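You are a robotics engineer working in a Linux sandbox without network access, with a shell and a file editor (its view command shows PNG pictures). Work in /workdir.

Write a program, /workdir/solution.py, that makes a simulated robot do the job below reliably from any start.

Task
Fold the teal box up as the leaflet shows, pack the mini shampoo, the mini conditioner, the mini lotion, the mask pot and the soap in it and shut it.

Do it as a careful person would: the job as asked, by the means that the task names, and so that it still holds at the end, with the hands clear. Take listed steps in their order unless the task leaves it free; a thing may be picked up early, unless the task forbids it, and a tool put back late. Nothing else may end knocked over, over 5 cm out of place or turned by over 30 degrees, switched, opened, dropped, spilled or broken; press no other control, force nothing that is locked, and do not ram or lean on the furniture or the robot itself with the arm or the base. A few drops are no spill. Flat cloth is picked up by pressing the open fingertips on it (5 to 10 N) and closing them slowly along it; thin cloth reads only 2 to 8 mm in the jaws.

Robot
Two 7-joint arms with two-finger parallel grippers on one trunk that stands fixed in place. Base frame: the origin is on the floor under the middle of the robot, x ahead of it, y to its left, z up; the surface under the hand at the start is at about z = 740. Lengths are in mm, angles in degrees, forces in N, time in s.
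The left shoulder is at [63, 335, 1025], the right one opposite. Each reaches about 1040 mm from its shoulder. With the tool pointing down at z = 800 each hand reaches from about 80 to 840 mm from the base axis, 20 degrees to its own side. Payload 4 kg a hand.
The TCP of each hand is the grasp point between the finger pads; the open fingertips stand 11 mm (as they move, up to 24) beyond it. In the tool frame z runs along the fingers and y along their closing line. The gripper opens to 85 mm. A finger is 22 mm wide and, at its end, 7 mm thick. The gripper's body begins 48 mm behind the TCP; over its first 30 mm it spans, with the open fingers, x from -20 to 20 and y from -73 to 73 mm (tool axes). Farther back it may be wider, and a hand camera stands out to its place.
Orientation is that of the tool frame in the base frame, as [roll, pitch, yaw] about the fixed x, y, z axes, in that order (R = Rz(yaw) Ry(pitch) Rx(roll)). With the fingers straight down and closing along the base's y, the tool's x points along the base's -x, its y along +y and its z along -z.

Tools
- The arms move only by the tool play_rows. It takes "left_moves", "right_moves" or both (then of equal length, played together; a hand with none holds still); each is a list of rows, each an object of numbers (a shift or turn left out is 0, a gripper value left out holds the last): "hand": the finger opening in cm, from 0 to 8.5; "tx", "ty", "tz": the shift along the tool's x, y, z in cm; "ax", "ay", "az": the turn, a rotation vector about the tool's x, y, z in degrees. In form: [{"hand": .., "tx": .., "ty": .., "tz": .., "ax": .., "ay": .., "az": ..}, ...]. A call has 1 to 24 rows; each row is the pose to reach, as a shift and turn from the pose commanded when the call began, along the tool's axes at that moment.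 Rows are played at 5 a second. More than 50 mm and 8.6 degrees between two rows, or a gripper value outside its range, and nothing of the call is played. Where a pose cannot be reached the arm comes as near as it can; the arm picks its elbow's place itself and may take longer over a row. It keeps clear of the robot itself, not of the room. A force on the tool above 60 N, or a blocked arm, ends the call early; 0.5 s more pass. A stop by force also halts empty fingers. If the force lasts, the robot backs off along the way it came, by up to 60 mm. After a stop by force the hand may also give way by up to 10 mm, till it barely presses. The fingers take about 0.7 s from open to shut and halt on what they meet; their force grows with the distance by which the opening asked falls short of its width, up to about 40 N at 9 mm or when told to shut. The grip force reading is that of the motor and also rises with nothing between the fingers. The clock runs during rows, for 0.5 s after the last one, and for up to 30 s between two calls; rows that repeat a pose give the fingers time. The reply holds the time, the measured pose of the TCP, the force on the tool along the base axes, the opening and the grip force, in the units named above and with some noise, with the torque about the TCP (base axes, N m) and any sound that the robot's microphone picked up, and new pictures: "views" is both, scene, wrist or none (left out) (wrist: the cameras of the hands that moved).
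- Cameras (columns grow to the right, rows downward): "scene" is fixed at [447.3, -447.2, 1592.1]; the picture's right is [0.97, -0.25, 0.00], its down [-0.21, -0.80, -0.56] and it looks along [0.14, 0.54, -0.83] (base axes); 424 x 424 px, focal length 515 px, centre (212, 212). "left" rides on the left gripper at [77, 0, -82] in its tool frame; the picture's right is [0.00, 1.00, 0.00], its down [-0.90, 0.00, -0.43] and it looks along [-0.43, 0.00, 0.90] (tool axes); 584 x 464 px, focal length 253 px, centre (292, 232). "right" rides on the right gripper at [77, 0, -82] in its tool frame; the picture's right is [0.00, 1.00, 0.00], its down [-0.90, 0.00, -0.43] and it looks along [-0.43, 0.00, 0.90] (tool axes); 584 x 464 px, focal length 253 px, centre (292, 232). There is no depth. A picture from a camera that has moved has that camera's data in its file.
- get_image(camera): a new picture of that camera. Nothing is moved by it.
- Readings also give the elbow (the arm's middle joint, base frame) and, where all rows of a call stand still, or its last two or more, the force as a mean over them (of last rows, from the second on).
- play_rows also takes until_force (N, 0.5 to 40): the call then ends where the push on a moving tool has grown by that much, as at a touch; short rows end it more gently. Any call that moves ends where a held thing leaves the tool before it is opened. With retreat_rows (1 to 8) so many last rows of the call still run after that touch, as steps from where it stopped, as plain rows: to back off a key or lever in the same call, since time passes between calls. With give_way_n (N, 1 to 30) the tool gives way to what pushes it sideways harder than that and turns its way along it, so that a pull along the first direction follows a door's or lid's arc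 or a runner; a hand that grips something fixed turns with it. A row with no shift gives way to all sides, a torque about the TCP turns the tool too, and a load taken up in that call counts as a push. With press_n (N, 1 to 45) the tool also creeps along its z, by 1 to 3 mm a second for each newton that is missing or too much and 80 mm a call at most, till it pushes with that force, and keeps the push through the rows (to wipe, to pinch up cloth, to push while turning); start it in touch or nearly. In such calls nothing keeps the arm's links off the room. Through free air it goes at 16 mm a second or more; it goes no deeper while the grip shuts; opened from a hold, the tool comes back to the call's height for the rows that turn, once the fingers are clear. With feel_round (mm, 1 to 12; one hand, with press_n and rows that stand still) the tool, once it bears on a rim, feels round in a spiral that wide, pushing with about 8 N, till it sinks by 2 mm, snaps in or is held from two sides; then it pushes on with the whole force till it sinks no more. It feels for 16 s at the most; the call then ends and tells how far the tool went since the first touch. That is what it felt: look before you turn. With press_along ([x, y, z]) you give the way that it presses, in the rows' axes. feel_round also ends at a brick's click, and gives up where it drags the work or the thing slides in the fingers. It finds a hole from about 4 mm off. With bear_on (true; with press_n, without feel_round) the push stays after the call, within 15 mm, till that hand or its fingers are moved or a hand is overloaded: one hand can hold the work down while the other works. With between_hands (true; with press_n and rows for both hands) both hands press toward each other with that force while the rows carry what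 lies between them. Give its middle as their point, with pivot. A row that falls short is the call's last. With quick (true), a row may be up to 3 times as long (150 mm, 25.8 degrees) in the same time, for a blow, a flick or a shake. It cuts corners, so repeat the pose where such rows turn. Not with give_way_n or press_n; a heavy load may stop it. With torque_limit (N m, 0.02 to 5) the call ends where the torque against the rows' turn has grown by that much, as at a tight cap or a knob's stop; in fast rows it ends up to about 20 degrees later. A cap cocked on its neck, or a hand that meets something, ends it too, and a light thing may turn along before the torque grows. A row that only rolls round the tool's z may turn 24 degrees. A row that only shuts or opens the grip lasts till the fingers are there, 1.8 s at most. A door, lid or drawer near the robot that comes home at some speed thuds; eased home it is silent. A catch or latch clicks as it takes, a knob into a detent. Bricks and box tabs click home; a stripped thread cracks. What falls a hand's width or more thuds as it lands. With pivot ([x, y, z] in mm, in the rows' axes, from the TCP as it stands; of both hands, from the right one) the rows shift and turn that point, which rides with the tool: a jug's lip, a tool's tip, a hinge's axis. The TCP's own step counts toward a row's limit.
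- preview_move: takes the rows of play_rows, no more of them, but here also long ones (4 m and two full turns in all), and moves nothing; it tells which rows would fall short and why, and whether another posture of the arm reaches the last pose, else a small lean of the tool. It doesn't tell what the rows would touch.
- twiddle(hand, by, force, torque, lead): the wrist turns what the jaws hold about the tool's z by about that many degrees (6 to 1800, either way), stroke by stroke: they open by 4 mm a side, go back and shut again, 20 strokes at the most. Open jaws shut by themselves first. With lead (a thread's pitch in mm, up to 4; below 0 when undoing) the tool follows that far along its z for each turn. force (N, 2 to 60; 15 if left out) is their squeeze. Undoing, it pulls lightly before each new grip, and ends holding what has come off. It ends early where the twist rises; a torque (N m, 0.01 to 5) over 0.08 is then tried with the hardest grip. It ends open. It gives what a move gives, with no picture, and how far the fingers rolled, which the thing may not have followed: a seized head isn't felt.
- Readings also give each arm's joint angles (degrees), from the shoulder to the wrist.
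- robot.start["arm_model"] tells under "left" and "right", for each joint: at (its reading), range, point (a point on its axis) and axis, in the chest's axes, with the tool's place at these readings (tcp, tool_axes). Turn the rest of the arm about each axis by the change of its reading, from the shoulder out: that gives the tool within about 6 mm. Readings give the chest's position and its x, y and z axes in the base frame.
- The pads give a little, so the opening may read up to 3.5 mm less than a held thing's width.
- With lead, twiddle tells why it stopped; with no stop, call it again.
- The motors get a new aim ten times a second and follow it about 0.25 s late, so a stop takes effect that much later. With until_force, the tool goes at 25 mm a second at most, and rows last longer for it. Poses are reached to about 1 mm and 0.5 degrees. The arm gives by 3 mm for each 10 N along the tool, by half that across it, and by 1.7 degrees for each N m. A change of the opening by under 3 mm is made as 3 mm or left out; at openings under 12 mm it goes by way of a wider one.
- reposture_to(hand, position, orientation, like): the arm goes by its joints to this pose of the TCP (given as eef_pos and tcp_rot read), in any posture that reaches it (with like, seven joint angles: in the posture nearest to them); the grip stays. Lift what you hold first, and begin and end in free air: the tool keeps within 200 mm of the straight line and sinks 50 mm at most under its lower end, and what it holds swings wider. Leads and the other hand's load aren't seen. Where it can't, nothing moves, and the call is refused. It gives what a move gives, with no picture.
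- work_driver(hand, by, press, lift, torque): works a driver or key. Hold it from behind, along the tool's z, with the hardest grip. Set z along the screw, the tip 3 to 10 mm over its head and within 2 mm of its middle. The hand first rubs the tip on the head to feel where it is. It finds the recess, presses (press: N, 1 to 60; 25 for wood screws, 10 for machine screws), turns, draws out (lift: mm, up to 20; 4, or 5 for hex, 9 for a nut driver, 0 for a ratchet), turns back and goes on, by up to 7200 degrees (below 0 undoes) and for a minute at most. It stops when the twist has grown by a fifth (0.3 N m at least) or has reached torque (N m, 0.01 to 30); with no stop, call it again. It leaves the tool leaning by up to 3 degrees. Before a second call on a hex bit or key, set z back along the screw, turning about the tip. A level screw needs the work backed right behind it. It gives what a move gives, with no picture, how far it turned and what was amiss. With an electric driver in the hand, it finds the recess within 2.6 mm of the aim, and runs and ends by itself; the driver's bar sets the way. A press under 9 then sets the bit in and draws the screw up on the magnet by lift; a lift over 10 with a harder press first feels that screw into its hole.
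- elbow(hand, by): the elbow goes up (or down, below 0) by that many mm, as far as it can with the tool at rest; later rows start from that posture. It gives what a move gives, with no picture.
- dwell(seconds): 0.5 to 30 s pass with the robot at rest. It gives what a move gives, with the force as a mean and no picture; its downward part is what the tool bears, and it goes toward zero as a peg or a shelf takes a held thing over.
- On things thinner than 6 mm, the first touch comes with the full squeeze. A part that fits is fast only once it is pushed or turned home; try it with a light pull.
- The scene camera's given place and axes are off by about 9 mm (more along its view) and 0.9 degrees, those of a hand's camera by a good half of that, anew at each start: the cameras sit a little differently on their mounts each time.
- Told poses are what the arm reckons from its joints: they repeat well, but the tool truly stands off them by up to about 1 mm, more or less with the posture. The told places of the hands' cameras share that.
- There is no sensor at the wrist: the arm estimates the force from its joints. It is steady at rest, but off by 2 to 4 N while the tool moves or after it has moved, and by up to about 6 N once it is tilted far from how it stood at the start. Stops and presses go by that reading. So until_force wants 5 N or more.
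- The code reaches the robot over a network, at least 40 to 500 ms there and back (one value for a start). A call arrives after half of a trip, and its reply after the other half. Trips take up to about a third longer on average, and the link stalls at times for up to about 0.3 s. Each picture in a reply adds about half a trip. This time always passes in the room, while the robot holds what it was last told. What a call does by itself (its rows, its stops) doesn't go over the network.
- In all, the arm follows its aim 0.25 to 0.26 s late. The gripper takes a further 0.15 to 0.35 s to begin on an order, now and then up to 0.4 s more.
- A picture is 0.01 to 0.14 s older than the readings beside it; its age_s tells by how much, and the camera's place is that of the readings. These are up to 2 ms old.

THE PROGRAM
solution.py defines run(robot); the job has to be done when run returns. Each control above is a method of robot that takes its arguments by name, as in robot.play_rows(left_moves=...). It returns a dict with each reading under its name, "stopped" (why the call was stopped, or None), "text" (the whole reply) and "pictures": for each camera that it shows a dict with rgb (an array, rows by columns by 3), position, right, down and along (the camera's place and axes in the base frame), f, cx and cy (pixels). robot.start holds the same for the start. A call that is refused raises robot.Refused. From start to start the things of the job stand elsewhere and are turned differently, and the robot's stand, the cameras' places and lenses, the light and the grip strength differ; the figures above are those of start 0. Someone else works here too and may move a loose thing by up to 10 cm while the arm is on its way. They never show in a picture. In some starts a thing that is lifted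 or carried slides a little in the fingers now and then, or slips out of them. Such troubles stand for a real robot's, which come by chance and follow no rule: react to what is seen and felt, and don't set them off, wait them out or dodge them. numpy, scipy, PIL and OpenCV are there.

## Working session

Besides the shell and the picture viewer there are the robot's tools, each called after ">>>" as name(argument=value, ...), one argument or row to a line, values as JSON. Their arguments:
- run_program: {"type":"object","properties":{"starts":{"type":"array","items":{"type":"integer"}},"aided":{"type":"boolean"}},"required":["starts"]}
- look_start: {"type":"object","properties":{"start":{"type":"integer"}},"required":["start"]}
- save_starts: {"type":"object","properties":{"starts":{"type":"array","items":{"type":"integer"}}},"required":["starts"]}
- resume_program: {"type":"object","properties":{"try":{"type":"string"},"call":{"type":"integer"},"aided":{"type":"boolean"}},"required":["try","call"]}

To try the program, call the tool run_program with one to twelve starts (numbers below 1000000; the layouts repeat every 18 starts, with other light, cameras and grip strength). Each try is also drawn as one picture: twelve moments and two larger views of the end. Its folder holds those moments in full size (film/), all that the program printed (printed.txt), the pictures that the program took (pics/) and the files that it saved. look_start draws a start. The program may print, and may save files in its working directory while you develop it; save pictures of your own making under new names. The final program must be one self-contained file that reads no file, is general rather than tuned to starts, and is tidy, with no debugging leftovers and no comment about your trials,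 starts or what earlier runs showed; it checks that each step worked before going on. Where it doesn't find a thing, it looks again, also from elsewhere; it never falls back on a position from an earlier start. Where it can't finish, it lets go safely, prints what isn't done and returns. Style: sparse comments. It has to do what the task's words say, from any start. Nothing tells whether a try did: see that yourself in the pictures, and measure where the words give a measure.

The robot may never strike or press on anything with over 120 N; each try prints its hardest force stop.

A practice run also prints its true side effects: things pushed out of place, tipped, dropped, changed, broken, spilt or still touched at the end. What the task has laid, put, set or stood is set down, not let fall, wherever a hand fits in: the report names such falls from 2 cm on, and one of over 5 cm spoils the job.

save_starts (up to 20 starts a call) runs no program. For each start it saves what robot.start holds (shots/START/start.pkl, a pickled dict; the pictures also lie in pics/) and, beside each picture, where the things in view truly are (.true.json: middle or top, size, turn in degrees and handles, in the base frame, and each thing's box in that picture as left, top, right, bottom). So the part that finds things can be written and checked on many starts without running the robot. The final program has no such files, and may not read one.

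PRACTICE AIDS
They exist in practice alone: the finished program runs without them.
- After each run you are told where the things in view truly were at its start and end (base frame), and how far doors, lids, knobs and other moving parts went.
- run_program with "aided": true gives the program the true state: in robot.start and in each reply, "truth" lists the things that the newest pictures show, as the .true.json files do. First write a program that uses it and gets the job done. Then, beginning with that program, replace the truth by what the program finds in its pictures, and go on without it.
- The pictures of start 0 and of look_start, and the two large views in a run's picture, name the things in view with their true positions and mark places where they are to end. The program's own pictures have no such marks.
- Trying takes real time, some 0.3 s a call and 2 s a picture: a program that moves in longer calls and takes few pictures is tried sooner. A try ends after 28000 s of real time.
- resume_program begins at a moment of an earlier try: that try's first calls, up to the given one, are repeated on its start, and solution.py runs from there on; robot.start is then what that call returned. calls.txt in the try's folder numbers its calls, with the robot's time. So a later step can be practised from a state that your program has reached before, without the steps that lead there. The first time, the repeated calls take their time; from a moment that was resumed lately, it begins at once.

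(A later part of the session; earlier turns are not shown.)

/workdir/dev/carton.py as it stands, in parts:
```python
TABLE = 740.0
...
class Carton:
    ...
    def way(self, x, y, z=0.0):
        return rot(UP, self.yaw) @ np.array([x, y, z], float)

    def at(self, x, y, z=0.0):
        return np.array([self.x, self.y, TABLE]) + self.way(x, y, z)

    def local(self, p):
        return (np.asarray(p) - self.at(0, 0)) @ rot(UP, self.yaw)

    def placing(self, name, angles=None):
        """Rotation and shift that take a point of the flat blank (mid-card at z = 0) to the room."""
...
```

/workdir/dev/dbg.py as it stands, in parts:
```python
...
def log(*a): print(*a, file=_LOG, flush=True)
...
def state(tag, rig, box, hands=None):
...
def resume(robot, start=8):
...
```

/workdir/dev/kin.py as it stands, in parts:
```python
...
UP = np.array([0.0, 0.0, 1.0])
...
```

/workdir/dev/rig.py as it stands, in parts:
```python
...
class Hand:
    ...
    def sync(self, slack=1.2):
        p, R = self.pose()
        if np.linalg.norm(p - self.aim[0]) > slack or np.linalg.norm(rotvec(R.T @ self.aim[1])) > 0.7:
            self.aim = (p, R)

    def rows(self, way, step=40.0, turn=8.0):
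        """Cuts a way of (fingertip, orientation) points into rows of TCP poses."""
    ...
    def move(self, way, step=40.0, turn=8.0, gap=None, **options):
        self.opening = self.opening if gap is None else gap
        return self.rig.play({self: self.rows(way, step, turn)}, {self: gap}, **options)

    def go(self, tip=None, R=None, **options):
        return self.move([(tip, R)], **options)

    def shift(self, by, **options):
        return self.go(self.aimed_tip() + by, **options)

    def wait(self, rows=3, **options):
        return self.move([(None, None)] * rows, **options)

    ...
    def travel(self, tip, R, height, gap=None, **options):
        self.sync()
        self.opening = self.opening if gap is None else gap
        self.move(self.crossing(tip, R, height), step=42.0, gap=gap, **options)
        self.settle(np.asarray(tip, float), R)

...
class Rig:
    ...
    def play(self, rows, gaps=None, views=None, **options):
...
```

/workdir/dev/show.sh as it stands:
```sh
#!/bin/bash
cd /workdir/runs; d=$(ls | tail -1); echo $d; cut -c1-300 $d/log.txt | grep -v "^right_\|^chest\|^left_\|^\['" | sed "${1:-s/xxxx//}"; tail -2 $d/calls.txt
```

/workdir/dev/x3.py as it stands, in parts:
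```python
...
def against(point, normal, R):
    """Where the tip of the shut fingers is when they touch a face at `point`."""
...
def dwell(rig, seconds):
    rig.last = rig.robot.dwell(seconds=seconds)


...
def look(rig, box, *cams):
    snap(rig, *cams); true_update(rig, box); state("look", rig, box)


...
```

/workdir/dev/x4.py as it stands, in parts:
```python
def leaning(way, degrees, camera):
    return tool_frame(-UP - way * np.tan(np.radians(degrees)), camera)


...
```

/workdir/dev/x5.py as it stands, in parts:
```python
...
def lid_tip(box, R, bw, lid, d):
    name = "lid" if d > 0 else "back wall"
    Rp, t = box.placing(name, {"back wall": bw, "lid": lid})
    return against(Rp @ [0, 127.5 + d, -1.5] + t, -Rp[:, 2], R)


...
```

>>> resume_program(
  try="027_start8",
  call=257,
  aided=true,
)

```text
start 8: the program ran to its end; ended at 559 s after 90 calls; force stops 0; side effects: gift pack roll is still touched; gift pack lid is still touched; picture: runs/043_start8/film.png
truly, at the start (base frame, mm): teal box middle [466.0, 74.0, 741.0], turned 177.0 degrees; mini shampoo middle [488.0, 313.0, 750.0], turned 100.0 degrees; teal box inside top [466.0, 72.0, 743.0], turned 177.0 degrees; mini conditioner middle [642.0, 406.0, 750.0], turned 118.0 degrees; mini lotion middle [642.0, -330.0, 750.0], turned 2.0 degrees; mask pot middle [451.0, 391.0, 751.0], turned 144.0 degrees; soap middle [347.0, -370.0, 750.0], turned -76.0 degrees; teal box left lid wing middle [587.0, -135.0, 741.0], turned to 0.0 degrees (shut 90.0, open 0.0); teal box lid middle [456.0, -125.0, 741.0], turned to 0.0 degrees (shut 90.0, open 0.0); teal box lid flap middle [451.0, -218.0, 741.0], turned to 0.0 degrees (shut 90.0, open 0.0); teal box inner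 wall middle [474.0, 233.0, 741.0], turned to -0.0 degrees (shut 90.0, open 0.0); teal box back wall middle [461.0, -29.0, 741.0], turned to -0.0 degrees (shut 90.0, open 0.0); teal box left back ear middle [603.0, -35.0, 741.0], turned to 0.0 degrees (shut 90.0, open 0.0); teal box wall top middle [473.0, 205.0, 741.0], turned to -0.0 degrees (shut 90.0, open 0.0); teal box front wall middle [471.0, 176.0, 741.0], turned to -0.0 degrees (shut 90.0, open 0.0); teal box right front ear middle [329.0, 183.0, 741.0], turned to -0.0 degrees (shut 90.0, open 0.0)
truly, at the end (base frame, mm): teal box middle [451.0, 104.0, 741.0], turned 178.0 degrees; mini shampoo middle [488.0, 313.0, 750.0], turned 100.0 degrees; teal box inside top [451.0, 102.0, 743.0], turned 178.0 degrees; mini conditioner middle [642.0, 406.0, 750.0], turned 118.0 degrees; mini lotion middle [642.0, -330.0, 750.0], turned 2.0 degrees; mask pot middle [451.0, 391.0, 751.0], turned 144.0 degrees; soap middle [347.0, -370.0, 750.0], turned -76.0 degrees; teal box wall top middle [454.0, 178.0, 793.0], turned to 90.1 degrees (shut 90.0, open 0.0); teal box lid flap middle [452.0, 122.0, 896.0], turned to 68.8 degrees (shut 90.0, open 0.0); teal box front wall middle [454.0, 181.0, 767.0], turned to 89.4 degrees (shut 90.0, open 0.0); teal box lid middle [450.0, 58.0, 847.0], turned to 54.8 degrees (shut 90.0, open 0.0); teal box right lid wing middle [342.0, 78.0, 837.0], turned to 99.0 degrees (shut 90.0, open 0.0); teal box left lid wing middle [563.0, 72.0, 837.0], turned to 89.7 degrees (shut 90.0, open 0.0); teal box left side middle [568.0, 101.0, 767.0], turned to 89.2 degrees (shut 90.0, open 0.0); teal box right side middle [335.0, 108.0, 767.0], turned to 89.2 degrees (shut 90.0, open 0.0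); teal box back wall middle [449.0, 20.0, 766.0], turned to 73.5 degrees (shut 90.0, open 0.0)
truly, parts that move: teal box left lid wing turns from 90 (shut) to 0 (open) degrees: 0 at the start, 0 to 168.3 on the way, 89.7 at the end; teal box lid turns from 90 (shut) to 0 (open) degrees: 0 at the start, -0.2 to 76.3 on the way, 54.8 at the end; teal box lid flap turns from 90 (shut) to 0 (open) degrees: 0 at the start, 0 to 121.4 on the way, 68.8 at the end; teal box inner wall turns from 90 (shut) to 0 (open) degrees: -0 at the start, -0 to 109.8 on the way, 88.7 at the end; teal box back wall turns from 90 (shut) to 0 (open) degrees: -0 at the start, -0.2 to 90.6 on the way, 73.5 at the end; teal box left back ear turns from 90 (shut) to 0 (open) degrees: 0 at the start, -0.7 to 136.6 on the way, 90 at the end; teal box wall top turns from 90 (shut) to 0 (open) degrees: -0 at the start, -0 to 90.6 on the way, 90.1 at the end; teal box front wall turns from 90 (shut) to 0 (open) degrees: -0 at the start, -0.1 to 90.9 on the way, 89.4 at the end
```

```bash
/workdir/dev/show.sh 's/\(lbe\|rbe\|lfe\|rfe\|ls\|rs\)=[0-9]* //g'
```

```text
043_start8
resume           t=428 box=[454.0, 75.0, 742.0],178.0,0 llw=98 lf=34 rlw=99 |l [  1.1 163.    7.5] F[ 3.1 -7.3 44.6] |r [ -0.5 317.9  34.1] F[-0.4 -0.3 -1. ]
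folded 112       t=432 box=[454.0, 75.0, 742.0],178.0,0 llw=98 lf=111 rlw=99 |l [  1.1 163.1   7.5] F[ 3.  -7.3 44.5] |r [  0.1 271.9  25.6] F[-0.   6.4  1.9]
dwelt            t=435 box=[454.0, 75.0, 742.0],178.0,0 llw=98 lf=111 rlw=99 |l [  1.1 163.1   7.5] F[ 3.  -7.3 44.5] |r [  0.1 271.8  25.5] F[-0.2  6.1  1.6]
free             t=438 box=[454.0, 75.0, 742.0],178.0,0 llw=98 lf=61 rlw=99 |l [  1.1 163.1   7.5] F[ 2.9 -7.3 44.8] |r [  0.4 320.7  16.9] F[-0.4 -0.5  0.4]
hold             t=446 box=[451.0, 77.0, 741.0],178.0,0 fw=89 lf=61 wt=89 |l [41.2 38.   8.2] F[ 2.6 -1.1 38.2] |r [ -3.4 323.5  96.6] F[-0.8  0.3  0.3]
gripped          t=453 box=[451.0, 77.0, 741.0],178.0,0 fw=89 llw=90 lf=61 wt=89 |r [-110.3  175.8   15.9] F[-1.2  0.9  1.9]
3.2 14.5
lift 10          t=454 box=[451.0, 77.0, 741.0],178.0,0 bw=10 fw=89 llw=90 l=1 lf=61 wt=89 |l [41.1 38.1  8.1] F[ 2.5 -0.7 37.6] |r [-110.3  171.9   32.1] F[-1.1  0.4 -2.3]
lift 20          t=455 box=[451.0, 77.0, 741.0],178.0,0 bw=17 fw=89 llw=90 l=4 lf=61 wt=89 |l [41.1 38.2  8.2] F[ 2.4 -0.6 37.6] |r [-110.3  165.4   46.7] F[-2.  -1.2 -7. ]
lift 30          t=456 box=[451.0, 77.0, 741.0],178.0,0 bw=22 fw=90 llw=90 l=12 lf=61 wt=83 |l [41.1 38.3  8.2] F[ 2.7 -0.8 38.1] |r [-110.3  156.2   59.7] F[ -2.3   0.5 -11.2]
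lift 40          t=458 box=[451.0, 77.0, 743.0],178.0,1 bw=27 fw=90 llw=89 l=20 lf=61 wt=78 |l [41.1 38.1  9.3] F[ 2.4 -0.8 40.3] |r [-109.7  144.6   74.1] F[  0.5   0.7 -14.4]
lift 50          t=459 box=[451.0, 75.0, 741.0],177.0,0 bw=50 fw=90 llw=91 l=6 lf=61 wt=78 |l [41.1 38.9  8.1] F[ 1.2  0.5 39.9] |r [-110.   125.9   89.4] F[ -0.4  -2.8 -11.4]
lift 60          t=460 box=[451.0, 75.0, 741.0],177.0,0 bw=59 fw=90 llw=91 l=6 wt=78 |l [41.1 39.2  8.1] F[ 1.5  0.9 39.1] |r [-109.7  112.4   96. ] F[  0.7  -1.7 -11.3]
lift 70          t=461 box=[451.0, 75.0, 741.0],177.0,0 bw=68 fw=90 llw=91 l=6 wt=78 |l [41.1 39.3  8.1] F[ 1.6  0.7 39.3] |r [-110.    97.6  100.1] F[  1.7   1.5 -11.4]
lift 80          t=462 box=[451.0, 75.0, 741.0],177.0,0 bw=79 fw=90 llw=91 l=5 wt=78 |l [40.8 39.2  8.1] F[ 1.4  0.9 39.5] |r [-110.4   80.3  102.1] F[  2.2   2.9 -11.5]
lift 90          t=463 box=[452.0, 75.0, 741.0],177.0,0 bw=83 fw=90 llw=91 l=4 wt=78 |l [40.6 38.8  8.2] F[ 0.6  0.8 38.9] |r [-111.4   72.6  102.1] F[  0.7   2.6 -11.2] right hand out of reach, approached as far as the arm can: row 2 (row 2: joint 6 at its end (1 is at the
[ 45.4  80.1  -7.4   7.2  33.  118.   48.8]
look             t=469 box=[452.0, 76.0, 741.0],177.0,0 bw=83 fw=90 llw=91 l=4 rlw=99 wt=78 |l [40.8 38.4  8.2] F[ 0.6  0.2 39.5] |r [-111.9   69.3  102.1] F[ -0.6   1.8 -10.6]
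back             t=471 box=[452.0, 76.0, 741.0],177.0,0 bw=49 fw=90 llw=90 l=3 lf=61 wt=78 |l [40.7 38.4  8.2] F[ 0.3  0.4 39.5] |r [-112.6  127.3   88.5] F[-1.3 -4.  -4.4]
free             t=475 box=[452.0, 76.0, 741.0],177.0,0 bw=38 fw=90 llw=90 l=5 lf=61 wt=78 |l [40.8 38.6  8.2] F[ 0.4  0.5 39.1] |r [-113.7  128.6  144.8] F[-1.3 -0.9  0.2]
look             t=480 box=[451.0, 78.0, 741.0],177.0,0 bw=37 fw=90 iw=102 lf=61 wt=78 |l [ 43.1 -13.2 120.4] F[ 1.7  0.6 -1.3] |r [-119.   336.   181.9] F[ 0.  -0.7  0.1]
touch            t=486 box=[451.0, 78.0, 741.0],177.0,0 bw=37 fw=90 iw=102 lf=61 wt=78 |l [  0.8 -72.3  55.5] F[ 2.  -1.7  0.2]
seat             t=488 box=[451.0, 78.0, 741.0],177.0,0 bw=36 fw=90 iw=89 lf=61 wt=90 |l [  0.2 -70.5  53.5] F[12.6 -4.4 42.1]
brace            t=495 box=[451.0, 78.0, 741.0],177.0,0 bw=36 fw=90 iw=89 lf=61 wt=91 |l [  0.8 -64.7  57.4] F[-1.2 -0.6 25.6] |r [-118.6  336.2  182.1] F[ 0.2 -0.1  0.3]
(22, 0, 118)     t=504 box=[451.0, 78.0, 741.0],177.0,0 fw=90 iw=89 llw=90 l=5 lf=61 rlw=99 wt=90 |l [  0.8 -64.8  57.2] F[-1.7 -0.1 25.6] |r [  0.1 236.4  50.9] F[-2.2  1.6  1.5]
(35, 3, 118)     t=506 box=[451.0, 78.0, 741.0],177.0,0 fw=90 iw=89 llw=90 l=5 lf=61 rlw=99 wt=90 |l [  0.8 -64.7  57.2] F[-1.7 -0.3 25.7] |r [  0.1 215.5  91. ] F[-3.1  1.3  0.8]
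(45, 6, 118)     t=507 box=[451.0, 78.0, 742.0],177.0,0 fw=90 iw=89 llw=90 l=5 lf=61 rlw=99 wt=90 |l [  0.7 -65.1  57.1] F[-1.4 -0.8 25.7] |r [ -0.1 193.  118.2] F[-3.   1.  -0.1]
(55, 15, 118)    t=508 box=[451.0, 78.0, 743.0],177.0,1 fw=90 iw=89 llw=90 l=7 lf=61 rlw=99 wt=90 |l [  0.9 -65.6  56.9] F[-1.3 -1.9 26.4] |r [  0.3 154.8 145.1] F[-2.8  1.3  0.5]
(65, 20, 105)    t=510 box=[451.0, 78.0, 742.0],177.0,1 bw=72 fw=90 iw=89 llw=90 l=9 lf=61 rlw=99 wt=90 |l [  1.  -65.3  56.9] F[-1.1 -1.5 26.4] |r [  0.2 116.  143.9] F[-3.1  2.2  2.7]
(78, 22, 90)     t=511 box=[451.0, 78.0, 742.0],177.0,0 bw=85 fw=90 iw=89 llw=90 l=11 lf=61 rlw=99 wt=90 |l [  0.6 -64.8  57.1] F[-1.5 -1.  26.2] |r [  0.3  80.6 131.8] F[-2.5  3.   3.3]
(88, 28, 75)     t=513 box=[451.0, 78.0, 742.0],177.0,0 bw=90 fw=90 iw=89 llw=90 l=24 lf=61 rlw=99 wt=90 |l [  0.6 -64.6  57.1] F[-1.7 -0.5 26. ] |r [  0.2  54.4 113.7] F[-3.2  2.7  4.3]
(90, 40, 70)     t=514 box=[451.0, 78.0, 742.0],177.0,0 bw=90 fw=89 iw=89 llw=90 l=39 lf=61 rlw=99 wt=90 |l [  0.7 -64.6  57.3] F[-1.6 -0.6 26.3] |r [  0.6  40.1 101.9] F[-2.1  1.8  5.1]
(90, 50, 70)     t=515 box=[451.0, 78.0, 743.0],177.0,2 bw=90 fw=90 iw=89 llw=90 l=49 lf=61 rlw=99 wt=90 |l [  0.8 -65.7  57. ] F[-1.2 -1.9 26.4] |r [ 0.  28.8 96.6] F[-1.7  3.7  2.8]
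(90, 60, 70)     t=516 box=[451.0, 78.0, 742.0],177.0,1 bw=91 fw=89 iw=89 llw=90 l=55 lf=57 rlw=99 wt=90 |l [  0.7 -65.5  57.2] F[-1.4 -2.7 24.8] |r [-1.2 23.5 92.5] F[ 2.5 15.2  9.9]
look             t=516 box=[451.0, 78.0, 742.0],177.0,1 bw=91 fw=89 llw=90 l=55 lf=56 rlw=99 wt=90 |l [  0.7 -65.5  57.2] F[-1.4 -2.7 24.8] |r [-1.2 23.5 92.5] F[ 2.5 15.2  9.9]
F away           t=518 box=[451.0, 85.0, 741.0],178.0,0 bw=90 fw=89 llw=90 l=57 lf=56 rlw=99 wt=90 |l [   1.9 -102.5   84.8] F[ 1.4  0.3 -0.6] |r [-0.4 16.2 89.3] F[-1.4  0.8  3.7]
(90, 68, 70)     t=519 box=[450.0, 90.0, 741.0],178.0,0 bw=90 fw=89 llw=90 l=62 lf=56 rlw=99 wt=90 |l [   1.8 -102.6   83.9] F[ 1.5 -1.  -1. ] |r [ 0.4  9.6 83. ] F[-0.9  2.3  6.3]
tuck 47          t=520 box=[453.0, 91.0, 741.0],178.0,0 bw=90 fw=89 llw=90 l=54 lf=83 rlw=99 wt=90 |l [ -1.6 -84.5  89.8] F[-0.5 -9.3 -6.8] |r [-2.3 14.2 91.2] F[ 2.6 12.6 19.4]
tuck 57          t=521 box=[453.0, 91.0, 741.0],178.0,0 bw=90 fw=89 llw=90 l=55 lf=88 rlw=99 wt=90 |l [ -1.5 -82.8  84.1] F[-0.3 -9.2 -5.8] |r [-2.3 13.2 89.9] F[ 1.6 11.  17.8]
tuck 67          t=522 box=[452.0, 91.0, 741.0],178.0,0 bw=90 fw=89 llw=90 l=57 lf=94 rlw=99 wt=90 |l [ -1.5 -80.5  77.8] F[-1.7 -7.  -5.4] |r [-2.5 11.8 88.4] F[ 0.2  8.2 15.2]
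tuck 77          t=523 box=[452.0, 91.0, 741.0],178.0,0 bw=90 fw=89 llw=90 l=58 lf=99 rlw=99 wt=90 |l [ -1.  -77.9  73.2] F[-0.9 -5.3 -3.2] |r [-1.9 11.3 87.4] F[-0.7  5.8 13.1]
tuck 87          t=524 box=[452.0, 91.0, 741.0],178.0,0 bw=90 fw=89 llw=90 l=60 lf=104 rlw=99 wt=90 |l [ -0.5 -75.3  68.7] F[-0.4 -4.8 -1.9] |r [-1.9 10.5 85.8] F[-2.   4.1 10.9]
tuck 97          t=524 box=[451.0, 91.0, 741.0],178.0,0 bw=90 fw=89 llw=90 l=61 lf=110 rlw=99 wt=90 |l [ -0.1 -70.9  64.6] F[-0.8 -4.5 -1.8] |r [-1.6 10.5 84.6] F[-2.2  3.7  9. ]
both 71          t=526 box=[451.0, 91.0, 741.0],178.0,0 bw=90 fw=89 llw=90 l=64 lf=117 rlw=99 wt=90 |l [  0.1 -67.7  57. ] F[ 0.5 -4.  -3.2] |r [-1.2  8.4 81.4] F[0.  3.5 9.9]
both 74          t=527 box=[451.0, 91.0, 741.0],179.0,0 bw=90 fw=89 llw=90 l=65 lf=118 rlw=99 wt=90 |l [  0.  -68.4  56.3] F[ 0.1 -3.1 -0.7] |r [-1.3  7.1 80.3] F[ 1.   7.4 11.8]
both 77          t=528 box=[452.0, 92.0, 741.0],179.0,0 bw=90 fw=89 llw=90 l=68 lf=121 rlw=99 wt=90 |l [  0.7 -69.5  56.4] F[-0.3 -3.  -0.5] |r [-1.5  4.3 76.6] F[ 1.1  6.2 11.2]
look             t=528 box=[452.0, 92.0, 741.0],179.0,0 bw=90 fw=89 llw=90 l=68 lf=121 rlw=99 wt=90 |l [ -1.  -55.5  56.4] F[-0.4 -3.  -0.5] |r [-0.6 18.4 76.6] F[ 1.3  6.1 11.2]
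F away           t=529 box=[451.0, 100.0, 741.0],179.0,0 bw=86 fw=89 llw=90 l=76 lf=83 rlw=99 wt=90 |l [ -0.9 -85.4  56.3] F[ 0.3 -0.2 -2.6] |r [-0.4 15.7 73.3] F[-1.6  0.8  5.2]
(90, 80, 70)     t=530 box=[453.0, 103.0, 741.0],179.0,0 bw=90 fw=90 llw=90 l=72 lf=88 rlw=99 wt=90 |l [ -2.1 -87.2  57.6] F[ 1.  -4.3 -1.1] |r [-1.7  4.9 72.9] F[1.6 9.4 9.8]
None
(90, 84, 70)     t=531 box=[453.0, 103.0, 741.0],179.0,0 bw=90 fw=90 llw=90 l=72 lf=88 rlw=99 wt=90 |l [ -2.3 -87.7  57.6] F[ 0.7 -5.  -1.5] |r [-2.1  4.1 72.9] F[ 3.8 14.2 19.3]
None
(90, 88, 70)     t=532 box=[453.0, 104.0, 741.0],179.0,0 bw=91 fw=90 llw=90 l=72 lf=88 rlw=99 wt=90 |l [ -2.5 -87.8  57.5] F[ 0.5 -5.6 -1.6] |r [-2.3  3.7 72.8] F[ 5.2 16.6 26.1]
None
(90, 92, 70)     t=533 box=[453.0, 104.0, 741.0],179.0,0 bw=91 fw=90 llw=90 l=72 lf=88 rlw=99 wt=90 |l [ -2.7 -88.3  57.4] F[ 0.2 -6.1 -1.8] |r [-2.4  3.1 72.8] F[ 7.4 18.6 34.1]
None
pressed          t=535 box=[453.0, 105.0, 741.0],179.0,0 bw=90 fw=90 llw=90 l=72 lf=89 rlw=99 wt=90 |l [ -2.8 -88.4  57.4] F[ 0.6 -6.1 -1.4] |r [-2.5  2.8 73.1] F[ 1.7 13.7 16.1]
None
K up             t=541 box=[452.0, 98.0, 741.0],179.0,0 bw=89 fw=89 llw=90 l=71 lf=82 rlw=99 wt=90 |l [ -1.1 -85.   56.8] F[ 0.4 -1.8 -2.4] |r [ 0.  -3.7 81.7] F[0.8 3.  1.7]
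look             t=543 box=[451.0, 104.0, 741.0],178.0,0 bw=74 fw=89 llw=90 l=55 lf=69 rlw=99 wt=90 |l [ -1.2 -72.6  57.2] F[ 0.2 -0.3 -0.7] |r [ -1.6   9.5 161.4] F[-1.2  0.4  0.7]
later            t=559 box=[451.0, 104.0, 741.0],178.0,0 bw=74 fw=89 llw=90 l=55 lf=69 rlw=99 wt=90 |l [ -1.2 -72.7  57.2] F[ 0.2 -0.5 -0.7] |r [ -1.4   9.5 161.3] F[-1.   0.5  0.5]
346 543.3 s get_image
347 559.0 s dwell
```

```bash
cd /workdir/runs; awk '$2>484 && $2<497' 043_start8/calls.txt; cd /workdir/dev; cat > x9.py <<'EOF'


def flap_push(box, R, bw, lid, f, d):
    Rp, t = box.placing("lid flap", {"back wall": bw, "lid": lid, "lid flap": f})
    return against(Rp @ [0, 270.6 + d, -1.5] + t, -Rp[:, 2], R)


def shut2(rig, box, F, K, rest=62):
    back = box.way(0, 1)
    RF = leaning(-back, 50, box.way(-1, 0))
    F.travel(against(box.at(0, -79, 34), -back, RF) - 10 * back, RF, TABLE + 100, gap=0)
    F.shift(10 * back, step=5); state("brace", rig, box)
    R = leaning(back, 55, back)
    p = lid_tip(box, R, 22, 0, 118)
    K.travel(p + back * 50, R, TABLE + 200, gap=0)
    def push(bw, lid, d, lean):
        R = leaning(back, lean, back)
        K.go(lid_tip(box, R, bw, lid, d), R, step=10); state(str((bw, lid, d)), rig, box)
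    for s in ((22, 0, 118, 55), (35, 3, 118, 55), (45, 6, 118, 50), (55, 15, 118, 45), (65, 20, 105, 45), (78, 22, 90, 45), (88, 28, 75, 45), (90, 40, 70, 40), (90, 50, 70, 30), (90, 60, 70, 22), (90, 70, 70, 22)):
        push(*s)
    look(rig, box, "left", "right", "scene")
    F.shift(-back * 40, step=10); state("F away", rig, box)
    F.go(flap_push(box, RF, 90, 69, rest - 25, 30))
    for f in range(rest - 15, 106, 10):
        F.go(flap_push(box, RF, 90, 69, f, 30), step=8); state("tuck %d" % f, rig, box)
    for lid, f, d in ((73, 104, 26), (76, 101, 19), (80, 97, 11)):
        R = leaning(back, 22, back)
        rig.play({K: K.rows([(lid_tip(box, R, 90, lid + 1, 70), R)], 4), F: F.rows([(flap_push(box, RF, 90, lid, f, d), None)], 4)}); state("both %d" % lid, rig, box)
    look(rig, box, "left", "scene")
    F.shift(-back * 30, step=10); state("F away", rig, box)
    for lid in (84, 88, 92):
        push(90, lid, 70, 22); log(rig.last.get("heard"))
    K.wait(8, press_n=15, press_along=list(K.aim[1].T @ -UP)); state("pressed", rig, box); log(rig.last.get("heard"))
    dwell(rig, 4)
    K.sync()
    for _ in range(4):
        K.shift(3 * UP, step=4); state("K up", rig, box)
    K.shift(80 * UP); look(rig, box, "left", "right", "scene")
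    dwell(rig, 15); state("later", rig, box)
EOF
cat > r.py <<'EOF'


def run(robot):
    rig, box = resume(robot)
    F, K = rig.left, rig.right
    shut2(rig, box, F, K)
EOF
./mk.sh kin.py rig.py carton.py dbg.py x3.py x4.py x5.py x6.py x7.py x8.py x9.py r.py
```

```text
297 484.4 s play_rows
298 485.8 s play_rows
299 488.0 s play_rows
300 488.8 s play_rows
301 491.2 s play_rows
302 492.6 s play_rows
303 494.1 s play_rows
304 495.1 s play_rows
```

>>> resume_program(
  try="043_start8",
  call=300,
  aided=true,
)

```text
start 8: the program ran to its end; ended at 561 s after 50 calls; force stops 0; side effects: gift pack lid is still touched; picture: runs/044_start8/film.png
truly, at the start (base frame, mm): teal box middle [466.0, 74.0, 741.0], turned 177.0 degrees; mini shampoo middle [488.0, 313.0, 750.0], turned 100.0 degrees; teal box inside top [466.0, 72.0, 743.0], turned 177.0 degrees; mini conditioner middle [642.0, 406.0, 750.0], turned 118.0 degrees; mini lotion middle [642.0, -330.0, 750.0], turned 2.0 degrees; mask pot middle [451.0, 391.0, 751.0], turned 144.0 degrees; soap middle [347.0, -370.0, 750.0], turned -76.0 degrees; teal box left lid wing middle [587.0, -135.0, 741.0], turned to 0.0 degrees (shut 90.0, open 0.0); teal box lid middle [456.0, -125.0, 741.0], turned to 0.0 degrees (shut 90.0, open 0.0); teal box lid flap middle [451.0, -218.0, 741.0], turned to 0.0 degrees (shut 90.0, open 0.0); teal box inner wall middle [474.0, 233.0, 741.0], turned to -0.0 degrees (shut 90.0, open 0.0); teal box back wall middle [461.0, -29.0, 741.0], turned to -0.0 degrees (shut 90.0, open 0.0); teal box left back ear middle [603.0, -35.0, 741.0], turned to 0.0 degrees (shut 90.0, open 0.0); teal box wall top middle [473.0, 205.0, 741.0], turned to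 -0.0 degrees (shut 90.0, open 0.0); teal box front wall middle [471.0, 176.0, 741.0], turned to -0.0 degrees (shut 90.0, open 0.0); teal box right front ear middle [329.0, 183.0, 741.0], turned to -0.0 degrees (shut 90.0, open 0.0)
truly, at the end (base frame, mm): teal box middle [451.0, 72.0, 741.0], turned 177.0 degrees; mini shampoo middle [488.0, 313.0, 750.0], turned 100.0 degrees; mini conditioner middle [642.0, 406.0, 750.0], turned 118.0 degrees; mini lotion middle [642.0, -330.0, 750.0], turned 2.0 degrees; mask pot middle [451.0, 391.0, 751.0], turned 144.0 degrees; soap middle [347.0, -370.0, 750.0], turned -76.0 degrees; teal box lid flap middle [453.0, 107.0, 892.0], turned to 46.4 degrees (shut 90.0, open 0.0); teal box wall top middle [455.0, 146.0, 793.0], turned to 90.5 degrees (shut 90.0, open 0.0); teal box front wall middle [455.0, 149.0, 767.0], turned to 89.4 degrees (shut 90.0, open 0.0); teal box lid middle [449.0, 36.0, 842.0], turned to 57.4 degrees (shut 90.0, open 0.0); teal box right lid wing middle [341.0, 57.0, 830.0], turned to 99.1 degrees (shut 90.0, open 0.0); teal box left lid wing middle [562.0, 46.0, 830.0], turned to 89.7 degrees (shut 90.0, open 0.0); teal box back wall middle [446.0, -10.0, 767.0], turned to 77.8 degrees (shut 90.0, open 0.0); teal box left side middle [567.0, 66.0, 767.0], turned to 89.2 degrees (shut 90.0, open 0.0); teal box right side middle [334.0, 78.0, 767.0], turned to 89.2 degrees (shut 90.0, open 0.0); teal box right back ear middle [359.0, 3.0, 767.0], turned to 88.7 degrees (shut 90.0, open 0.0)
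truly, parts that move: teal box left lid wing turns from 90 (shut) to 0 (open) degrees: 0 at the start, 0 to 97.8 on the way, 89.7 at the end; teal box lid turns from 90 (shut) to 0 (open) degrees: 0 at the start, -0.2 to 87.2 on the way, 57.4 at the end; teal box lid flap turns from 90 (shut) to 0 (open) degrees: 0 at the start, 0 to 111 on the way, 46.4 at the end; teal box inner wall turns from 90 (shut) to 0 (open) degrees: -0 at the start, -0 to 88.6 on the way, 88.6 at the end; teal box back wall turns from 90 (shut) to 0 (open) degrees: -0 at the start, -0.2 to 90.5 on the way, 77.8 at the end; teal box left back ear turns from 90 (shut) to 0 (open) degrees: 0 at the start, 0 to 90 on the way, 90 at the end; teal box wall top turns from 90 (shut) to 0 (open) degrees: -0 at the start, -0 to 90.6 on the way, 90.5 at the end; teal box front wall turns from 90 (shut) to 0 (open) degrees: -0 at the start, -0 to 90.5 on the way, 89.4 at the end
```

```bash
/workdir/dev/show.sh 's/\(lbe\|rbe\|lfe\|rfe\|ls\|rs\|llw\|rlw\)=[0-9]* //g'
```

```text
044_start8
resume           t=490 box=[451.0, 78.0, 741.0],177.0,0 fw=89 iw=89 lf=61 wt=91 |l [ -0.3 -72.1  72.2] F[-1.3 -0.4  0.4] |r [-118.8  336.   181.8] F[ 0.  -0.5  0.9]
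brace            t=494 box=[451.0, 78.0, 741.0],177.0,0 fw=89 iw=89 lf=61 wt=91 |l [  0.4 -82.5  26. ] F[ 0.9 -1.7 -0.4] |r [-118.8  336.   181.8] F[-0.2 -0.9  0.6]
(22, 0, 118)     t=504 box=[451.0, 78.0, 741.0],177.0,0 fw=89 iw=89 l=5 lf=61 wt=91 |l [  0.2 -82.7  26.1] F[ 1.2 -1.8 -0.2] |r [ -0.4 236.6  51.3] F[-2.   2.3  1.6]
(35, 3, 118)     t=506 box=[451.0, 78.0, 741.0],177.0,0 fw=89 iw=89 l=5 lf=61 wt=91 |l [  0.3 -82.7  26.1] F[ 1.2 -1.8 -0.3] |r [  0.4 216.5  91.9] F[-3.3  1.3  0.5]
(45, 6, 118)     t=507 box=[451.0, 79.0, 742.0],177.0,0 fw=89 iw=89 l=5 lf=61 wt=91 |l [  0.2 -82.8  26.1] F[ 1.3 -2.  -0.3] |r [ -0.2 193.1 118.2] F[-2.6  1.   0.7]
(55, 15, 118)    t=510 box=[451.0, 79.0, 742.0],177.0,1 fw=89 iw=89 l=7 lf=61 wt=91 |l [  0.3 -82.8  26.2] F[ 1.2 -2.2 -0.2] |r [  1.  155.2 144.3] F[-3.1  1.2  2. ]
(65, 20, 105)    t=511 box=[451.0, 80.0, 741.0],177.0,0 bw=72 fw=89 iw=89 l=9 lf=61 wt=91 |l [  0.2 -82.9  26.2] F[ 1.1 -2.4 -0.2] |r [  0.7 116.2 142.8] F[-3.2  2.6  2.4]
(78, 22, 90)     t=512 box=[451.0, 80.0, 742.0],177.0,0 bw=84 fw=89 iw=89 l=11 lf=61 wt=91 |l [  0.3 -82.9  26.2] F[ 1.2 -2.7  0. ] |r [  0.3  81.2 132. ] F[-2.1  2.2  1.9]
(88, 28, 75)     t=514 box=[451.0, 80.0, 741.0],177.0,0 bw=90 fw=90 iw=89 l=22 lf=61 wt=91 |l [  0.1 -83.5  26.3] F[ 0.9 -3.3 -0.2] |r [  0.5  54.9 113. ] F[-2.3  2.3  5.4]
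(90, 40, 70)     t=515 box=[452.0, 80.0, 742.0],177.0,0 bw=90 fw=90 iw=89 l=37 lf=61 wt=91 |l [  0.2 -83.6  26.4] F[ 1.  -3.6 -0.3] |r [  0.2  40.5 102.2] F[-2.6  3.2  3.9]
(90, 50, 70)     t=516 box=[451.0, 80.0, 742.0],177.0,0 bw=90 fw=90 iw=89 l=47 lf=61 wt=91 |l [  0.1 -83.6  26.3] F[ 1.1 -3.8 -0.3] |r [ 0.5 32.8 95.1] F[-1.3  3.7  3. ]
(90, 60, 70)     t=517 box=[451.0, 80.0, 741.0],177.0,0 bw=90 fw=90 iw=89 l=58 lf=61 wt=91 |l [  0.2 -83.4  26.4] F[ 0.9 -3.4 -0.4] |r [ 0.7 23.5 87.4] F[-0.1  3.6  3.4]
(90, 70, 70)     t=518 box=[451.0, 80.0, 741.0],177.0,0 bw=90 fw=90 iw=89 l=69 lf=61 wt=91 |l [  0.2 -83.3  26.3] F[ 1.1 -3.1 -0.4] |r [ 0.2 10.6 78.5] F[-0.7  3.6  3.5]
look             t=518 box=[451.0, 80.0, 741.0],177.0,0 bw=90 fw=90 l=68 lf=61 wt=91 |l [  0.1 -81.3  26.3] F[ 1.1 -3.1 -0.4] |r [ 0.1 12.6 78.5] F[-0.7  3.6  3.5]
F away           t=520 box=[451.0, 81.0, 741.0],177.0,0 bw=90 fw=89 l=68 lf=61 wt=91 |l [  -0.8 -121.1   26.7] F[0.9 1.6 0.1] |r [ 0.8 11.9 79.1] F[-0.6  2.1  4.6]
tuck 47          t=522 box=[451.0, 81.0, 741.0],177.0,0 bw=90 fw=89 l=68 lf=61 wt=90 |l [  0.1 -80.   96.5] F[ 0.7 -2.5  0.4] |r [ 0.8 12.1 78.9] F[-0.1  2.3  4.3]
tuck 57          t=523 box=[451.0, 81.0, 741.0],177.0,0 bw=90 fw=89 l=68 lf=61 wt=90 |l [  0.6 -79.9  91.6] F[ 0.7 -1.4  1. ] |r [ 0.8 12.1 78.9] F[-0.3  2.2  4. ]
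tuck 67          t=524 box=[451.0, 80.0, 741.0],177.0,0 bw=90 fw=89 l=70 lf=64 wt=90 |l [  0.1 -78.9  85.3] F[-0.5 -1.7  1.8] |r [ 0.6 12.5 78.1] F[-1.1  1.8  2.4]
tuck 77          t=524 box=[451.0, 77.0, 741.0],177.0,0 bw=90 fw=89 l=71 lf=65 wt=90 |l [  0.  -76.9  78.5] F[ 0.2 -2.   0.6] |r [ 0.5 12.1 78.5] F[-1.1  1.4  2. ]
tuck 87          t=525 box=[451.0, 73.0, 741.0],177.0,0 bw=90 fw=89 l=72 lf=66 wt=90 |l [ -0.1 -74.6  74.4] F[ 1.4 -2.1  0.8] |r [ 0.4 12.2 78.5] F[-1.   1.5  1.9]
tuck 97          t=526 box=[450.0, 68.0, 741.0],177.0,0 bw=90 fw=89 l=73 lf=67 wt=90 |l [  0.7 -69.8  69.7] F[ 1.3 -2.5 -0.1] |r [ 0.4 12.4 78.6] F[-1.   2.1  2.3]
both 73          t=527 box=[451.0, 66.0, 741.0],177.0,0 bw=90 fw=89 l=77 lf=67 wt=90 |l [ -0.1 -67.5  61.8] F[ 1.6 -1.3  0.5] |r [ 0.8  4.3 75.4] F[-1.3  2.   1.8]
both 76          t=528 box=[451.0, 67.0, 741.0],177.0,0 bw=90 fw=89 l=79 lf=62 wt=90 |l [  0.5 -68.3  61.7] F[ 1.4 -0.9 -0.6] |r [ 0.5  2.1 73. ] F[-1.3  1.8  3.6]
both 80          t=529 box=[450.0, 69.0, 741.0],177.0,0 bw=90 fw=89 l=82 lf=60 wt=90 |l [  0.3 -70.7  59.4] F[ 1.2 -0.7 -2.3] |r [ 0.7 -0.7 68.9] F[-1.6  1.5  3.8]
look             t=529 box=[450.0, 69.0, 741.0],177.0,0 bw=90 fw=89 l=82 lf=60 wt=90 |l [ -0.2 -81.7  59.4] F[ 1.2 -0.7 -2.3] |r [  0.3 -11.8  68.9] F[-1.6  1.5  3.8]
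F away           t=531 box=[450.0, 69.0, 741.0],177.0,0 bw=90 fw=89 l=82 lf=60 wt=90 |l [  -0.4 -111.6   59.3] F[ 0.9 -1.7 -1.5] |r [  0.3 -11.6  68.9] F[-1.5  0.8  3.5]
(90, 84, 70)     t=532 box=[450.0, 68.0, 741.0],177.0,0 bw=87 fw=89 l=86 lf=48 wt=90 |l [  -0.1 -111.1   59.2] F[ 0.9 -1.7 -1.3] |r [ 0.5 -2.7 66.4] F[-1.5 -1.8  5. ]
None
(90, 88, 70)     t=533 box=[450.0, 68.0, 741.0],177.0,0 bw=88 fw=89 l=87 lf=41 wt=90 |l [  -0.  -111.1   59.3] F[ 0.9 -1.7 -1.4] |r [ 0.6 -3.5 64.2] F[-0.7 -0.   9.3]
None
(90, 92, 70)     t=534 box=[450.0, 68.0, 741.0],177.0,0 bw=90 fw=89 l=87 lf=32 wt=90 |l [  -0.  -111.1   59.3] F[ 0.9 -1.7 -1.3] |r [ 0.4 -5.4 62.3] F[ 0.3  0.8 14.7]
None
pressed          t=536 box=[450.0, 68.0, 741.0],177.0,0 bw=90 fw=89 l=87 lf=30 wt=90 |l [  -0.  -111.1   59.3] F[ 0.8 -1.7 -1.4] |r [ 0.4 -5.4 62. ] F[ 0.1  0.2 15.3]
None
K up             t=541 box=[451.0, 68.0, 741.0],177.0,0 bw=90 fw=90 l=87 lf=29 wt=90 |l [  -0.1 -111.1   59.3] F[ 0.8 -1.6 -1.4] |r [ 0.3 -5.1 62. ] F[-0.9 -1.1  9.3]
K up             t=542 box=[451.0, 68.0, 741.0],177.0,0 bw=89 fw=90 l=87 lf=32 wt=90 |l [  -0.1 -111.1   59.3] F[ 0.8 -1.6 -1.5] |r [ 0.2 -3.9 62.7] F[-1.8 -0.6  5.7]
K up             t=543 box=[450.0, 67.0, 741.0],177.0,0 bw=88 fw=89 l=87 lf=40 wt=90 |l [  -0.1 -111.1   59.2] F[ 0.8 -1.6 -1.5] |r [ 0.4 -2.  64.3] F[-2.4  0.4  2.1]
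K up             t=544 box=[450.0, 67.0, 741.0],177.0,0 bw=88 fw=89 l=85 lf=46 wt=90 |l [  -0.1 -111.1   59.3] F[ 0.8 -1.6 -1.4] |r [ 1.  -3.1 66.9] F[-1.2  1.6  0.7]
look             t=545 box=[451.0, 72.0, 741.0],177.0,0 bw=78 fw=89 l=57 lf=46 wt=90 |l [   0.7 -108.    59.2] F[ 0.5 -1.8 -1.6] |r [  0.8  -0.4 147.1] F[-1.4  0.4  0.5]
later            t=561 box=[451.0, 72.0, 741.0],177.0,0 bw=78 fw=89 l=57 lf=46 wt=90 |l [   0.8 -108.    59.2] F[ 0.5 -1.7 -1.5] |r [  0.9  -0.4 146.9] F[-1.4  0.7  0.2]
349 545.2 s get_image
350 560.9 s dwell
```

```bash
cd /workdir/dev; cat > x9.py <<'EOF'


def cap_pose(box, rise, f, x, gap):
    """One fingertip x mm down the flap, the other on the lid, which stands `rise` degrees open."""
    angles = {"back wall": 90, "lid": 90 - rise, "lid flap": f}
    Rf, tf = box.placing("lid flap", angles)
    Rl, tl = box.placing("lid", angles)
    low = Rf @ [0, 270.6 + x, -1.5] + tf
    rel = Rl.T @ (low - tl)
    high = Rl @ [0, rel[1] - np.sqrt(gap ** 2 - (rel[2] + 1.5) ** 2), -1.5] + tl
    across = box.local(high) - box.local(low)
    return low, high, np.degrees(np.arctan2(across[2], across[1]))


def shut3(rig, box, F, K, rest=62):
    back = box.way(0, 1)
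    RF = leaning(-back, 50, box.way(-1, 0))
    F.travel(against(box.at(0, -79, 34), -back, RF) - 10 * back, RF, TABLE + 100, gap=0)
    F.shift(10 * back, step=5); state("brace", rig, box)
    R = leaning(back, 55, back)
    p = lid_tip(box, R, 22, 0, 118)
    K.travel(p + back * 50, R, TABLE + 200, gap=0)
    def push(bw, lid, d, lean):
        R = leaning(back, lean, back)
        return lid_tip(box, R, bw, lid, d), R
    K.move([push(*s) for s in ((22, 0, 118, 55), (35, 3, 118, 55), (45, 6, 118, 50), (55, 15, 118, 45), (65, 20, 105, 45), (78, 22, 90, 45), (88, 28, 75, 45), (90, 40, 65, 45), (90, 50, 62, 48), (90, 60, 62, 50), (90, 67, 62, 50))], step=12)
    look(rig, box, "right", "scene")
    F.shift(-back * 40, step=10); state("F away", rig, box)
    g = 42.0
    def cap(rise, f, x):
        low, high, lean = cap_pose(box, rise, f, x, g)
        return (low + high) / 2, leaning(-back, lean, box.way(-1, 0))
    p, R = cap(28, rest - 15, 18)
    F.go(box.at(0, -130, 125), R, gap=g)
    F.go(p + 8 * UP); F.move([cap(24, rest - 10, 18)], step=5); state("cap", rig, box)
    RK = leaning(back, 35, back)
    K.shift(8 * UP + 8 * back, step=5); state("K off", rig, box)
    K.go(box.at(0, 110, 75), RK)
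    stop = against(box.at(0, 78, 44), back, RK)
    K.go(stop + 25 * back); K.go(stop, step=6); state("K stop", rig, box)
    for s in ((23, 65, 20), (22, 75, 22), (21, 85, 23), (21, 95, 24), (21, 106, 24), (18, 106, 24), (15, 104, 22), (12, 100, 17)):
        F.move([cap(*s)], step=5, turn=4); state(str(s), rig, box)
    look(rig, box, "left", "scene")
    low, high, lean = cap_pose(box, 12, 100, 17, g)
    for l in (lean * 2 / 3, lean / 3, 0):
        across = back * np.cos(np.radians(l)) + UP * np.sin(np.radians(l))
        F.go(high - across * g / 2, leaning(-back, l, box.way(-1, 0))); state("roll", rig, box)
    for k in (0.25, 0.5, 0.75, 1.0, 1.1):
        goal = high + (box.at(0, -41, 53) - high) * k
        F.go(goal - back * g / 2 , step=4); state("down", rig, box); log(rig.last.get("heard"))
    dwell(rig, 4)
    K.shift(back * 30, step=6); state("K away", rig, box)
    F.sync()
    for _ in range(4):
        F.shift(3 * UP, step=4); state("F up", rig, box)
    F.shift(60 * UP - back * 80); F.shift(80 * UP - back * 60); look(rig, box, "left", "right", "scene")
    dwell(rig, 15); state("later", rig, box)
EOF
sed -i 's/shut2/shut3/' r.py
./mk.sh kin.py rig.py carton.py dbg.py x3.py x4.py x5.py x6.py x7.py x8.py x9.py r.py
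```

```text
(no output)
```

>>> resume_program(
  try="043_start8",
  call=300,
  aided=true,
)

```text
start 8: the program ran to its end; ended at 566 s after 50 calls; force stops 0; side effects: none; picture: runs/045_start8/film.png
truly, at the start (base frame, mm): teal box middle [466.0, 74.0, 741.0], turned 177.0 degrees; mini shampoo middle [488.0, 313.0, 750.0], turned 100.0 degrees; teal box inside top [466.0, 72.0, 743.0], turned 177.0 degrees; mini conditioner middle [642.0, 406.0, 750.0], turned 118.0 degrees; mini lotion middle [642.0, -330.0, 750.0], turned 2.0 degrees; mask pot middle [451.0, 391.0, 751.0], turned 144.0 degrees; soap middle [347.0, -370.0, 750.0], turned -76.0 degrees; teal box left lid wing middle [587.0, -135.0, 741.0], turned to 0.0 degrees (shut 90.0, open 0.0); teal box lid middle [456.0, -125.0, 741.0], turned to 0.0 degrees (shut 90.0, open 0.0); teal box lid flap middle [451.0, -218.0, 741.0], turned to 0.0 degrees (shut 90.0, open 0.0); teal box inner wall middle [474.0, 233.0, 741.0], turned to -0.0 degrees (shut 90.0, open 0.0); teal box back wall middle [461.0, -29.0, 741.0], turned to -0.0 degrees (shut 90.0, open 0.0); teal box left back ear middle [603.0, -35.0, 741.0], turned to 0.0 degrees (shut 90.0, open 0.0); teal box wall top middle [473.0, 205.0, 741.0], turned to -0.0 degrees (shut 90.0, open 0.0); teal box front wall middle [471.0, 176.0, 741.0], turned to -0.0 degrees (shut 90.0, open 0.0); teal box right front ear middle [329.0, 183.0, 741.0], turned to -0.0 degrees (shut 90.0, open 0.0)
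truly, at the end (base frame, mm): teal box middle [451.0, 97.0, 741.0], turned 177.0 degrees; mini shampoo middle [488.0, 313.0, 750.0], turned 100.0 degrees; mini conditioner middle [642.0, 406.0, 750.0], turned 118.0 degrees; mini lotion middle [642.0, -330.0, 750.0], turned 2.0 degrees; mask pot middle [451.0, 391.0, 751.0], turned 144.0 degrees; soap middle [347.0, -370.0, 750.0], turned -76.0 degrees; teal box back wall middle [447.0, 19.0, 767.0], turned to 87.6 degrees (shut 90.0, open 0.0); teal box lid middle [450.0, 90.0, 792.0], turned to 92.7 degrees (shut 90.0, open 0.0); teal box right lid wing middle [341.0, 98.0, 773.0], turned to 98.7 degrees (shut 90.0, open 0.0); teal box left lid wing middle [562.0, 87.0, 773.0], turned to 89.7 degrees (shut 90.0, open 0.0); teal box left side middle [567.0, 91.0, 767.0], turned to 89.3 degrees (shut 90.0, open 0.0); teal box right side middle [334.0, 103.0, 767.0], turned to 89.3 degrees (shut 90.0, open 0.0); teal box wall top middle [454.0, 170.0, 793.0], turned to 90.5 degrees (shut 90.0, open 0.0); teal box lid flap middle [454.0, 162.0, 771.0], turned to 87.0 degrees (shut 90.0, open 0.0); teal box front wall middle [454.0, 174.0, 767.0], turned to 89.4 degrees (shut 90.0, open 0.0); leaflet middle [811.0, 33.0, 873.0], turned -92.0 degrees
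truly, parts that move: teal box left lid wing turns from 90 (shut) to 0 (open) degrees: 0 at the start, 0 to 89.7 on the way, 89.7 at the end; teal box lid turns from 90 (shut) to 0 (open) degrees: 0 at the start, 0 to 92.7 on the way, 92.7 at the end; teal box lid flap turns from 90 (shut) to 0 (open) degrees: 0 at the start, 0 to 95.8 on the way, 87 at the end; teal box inner wall turns from 90 (shut) to 0 (open) degrees: -0 at the start, -0 to 88.7 on the way, 88.7 at the end; teal box back wall turns from 90 (shut) to 0 (open) degrees: -0 at the start, -0 to 90.5 on the way, 87.6 at the end; teal box left back ear turns from 90 (shut) to 0 (open) degrees: 0 at the start, 0 to 90 on the way, 89.4 at the end; teal box wall top turns from 90 (shut) to 0 (open) degrees: -0 at the start, -0 to 90.6 on the way, 90.5 at the end; teal box front wall turns from 90 (shut) to 0 (open) degrees: -0 at the start, -0 to 89.5 on the way, 89.4 at the end
```

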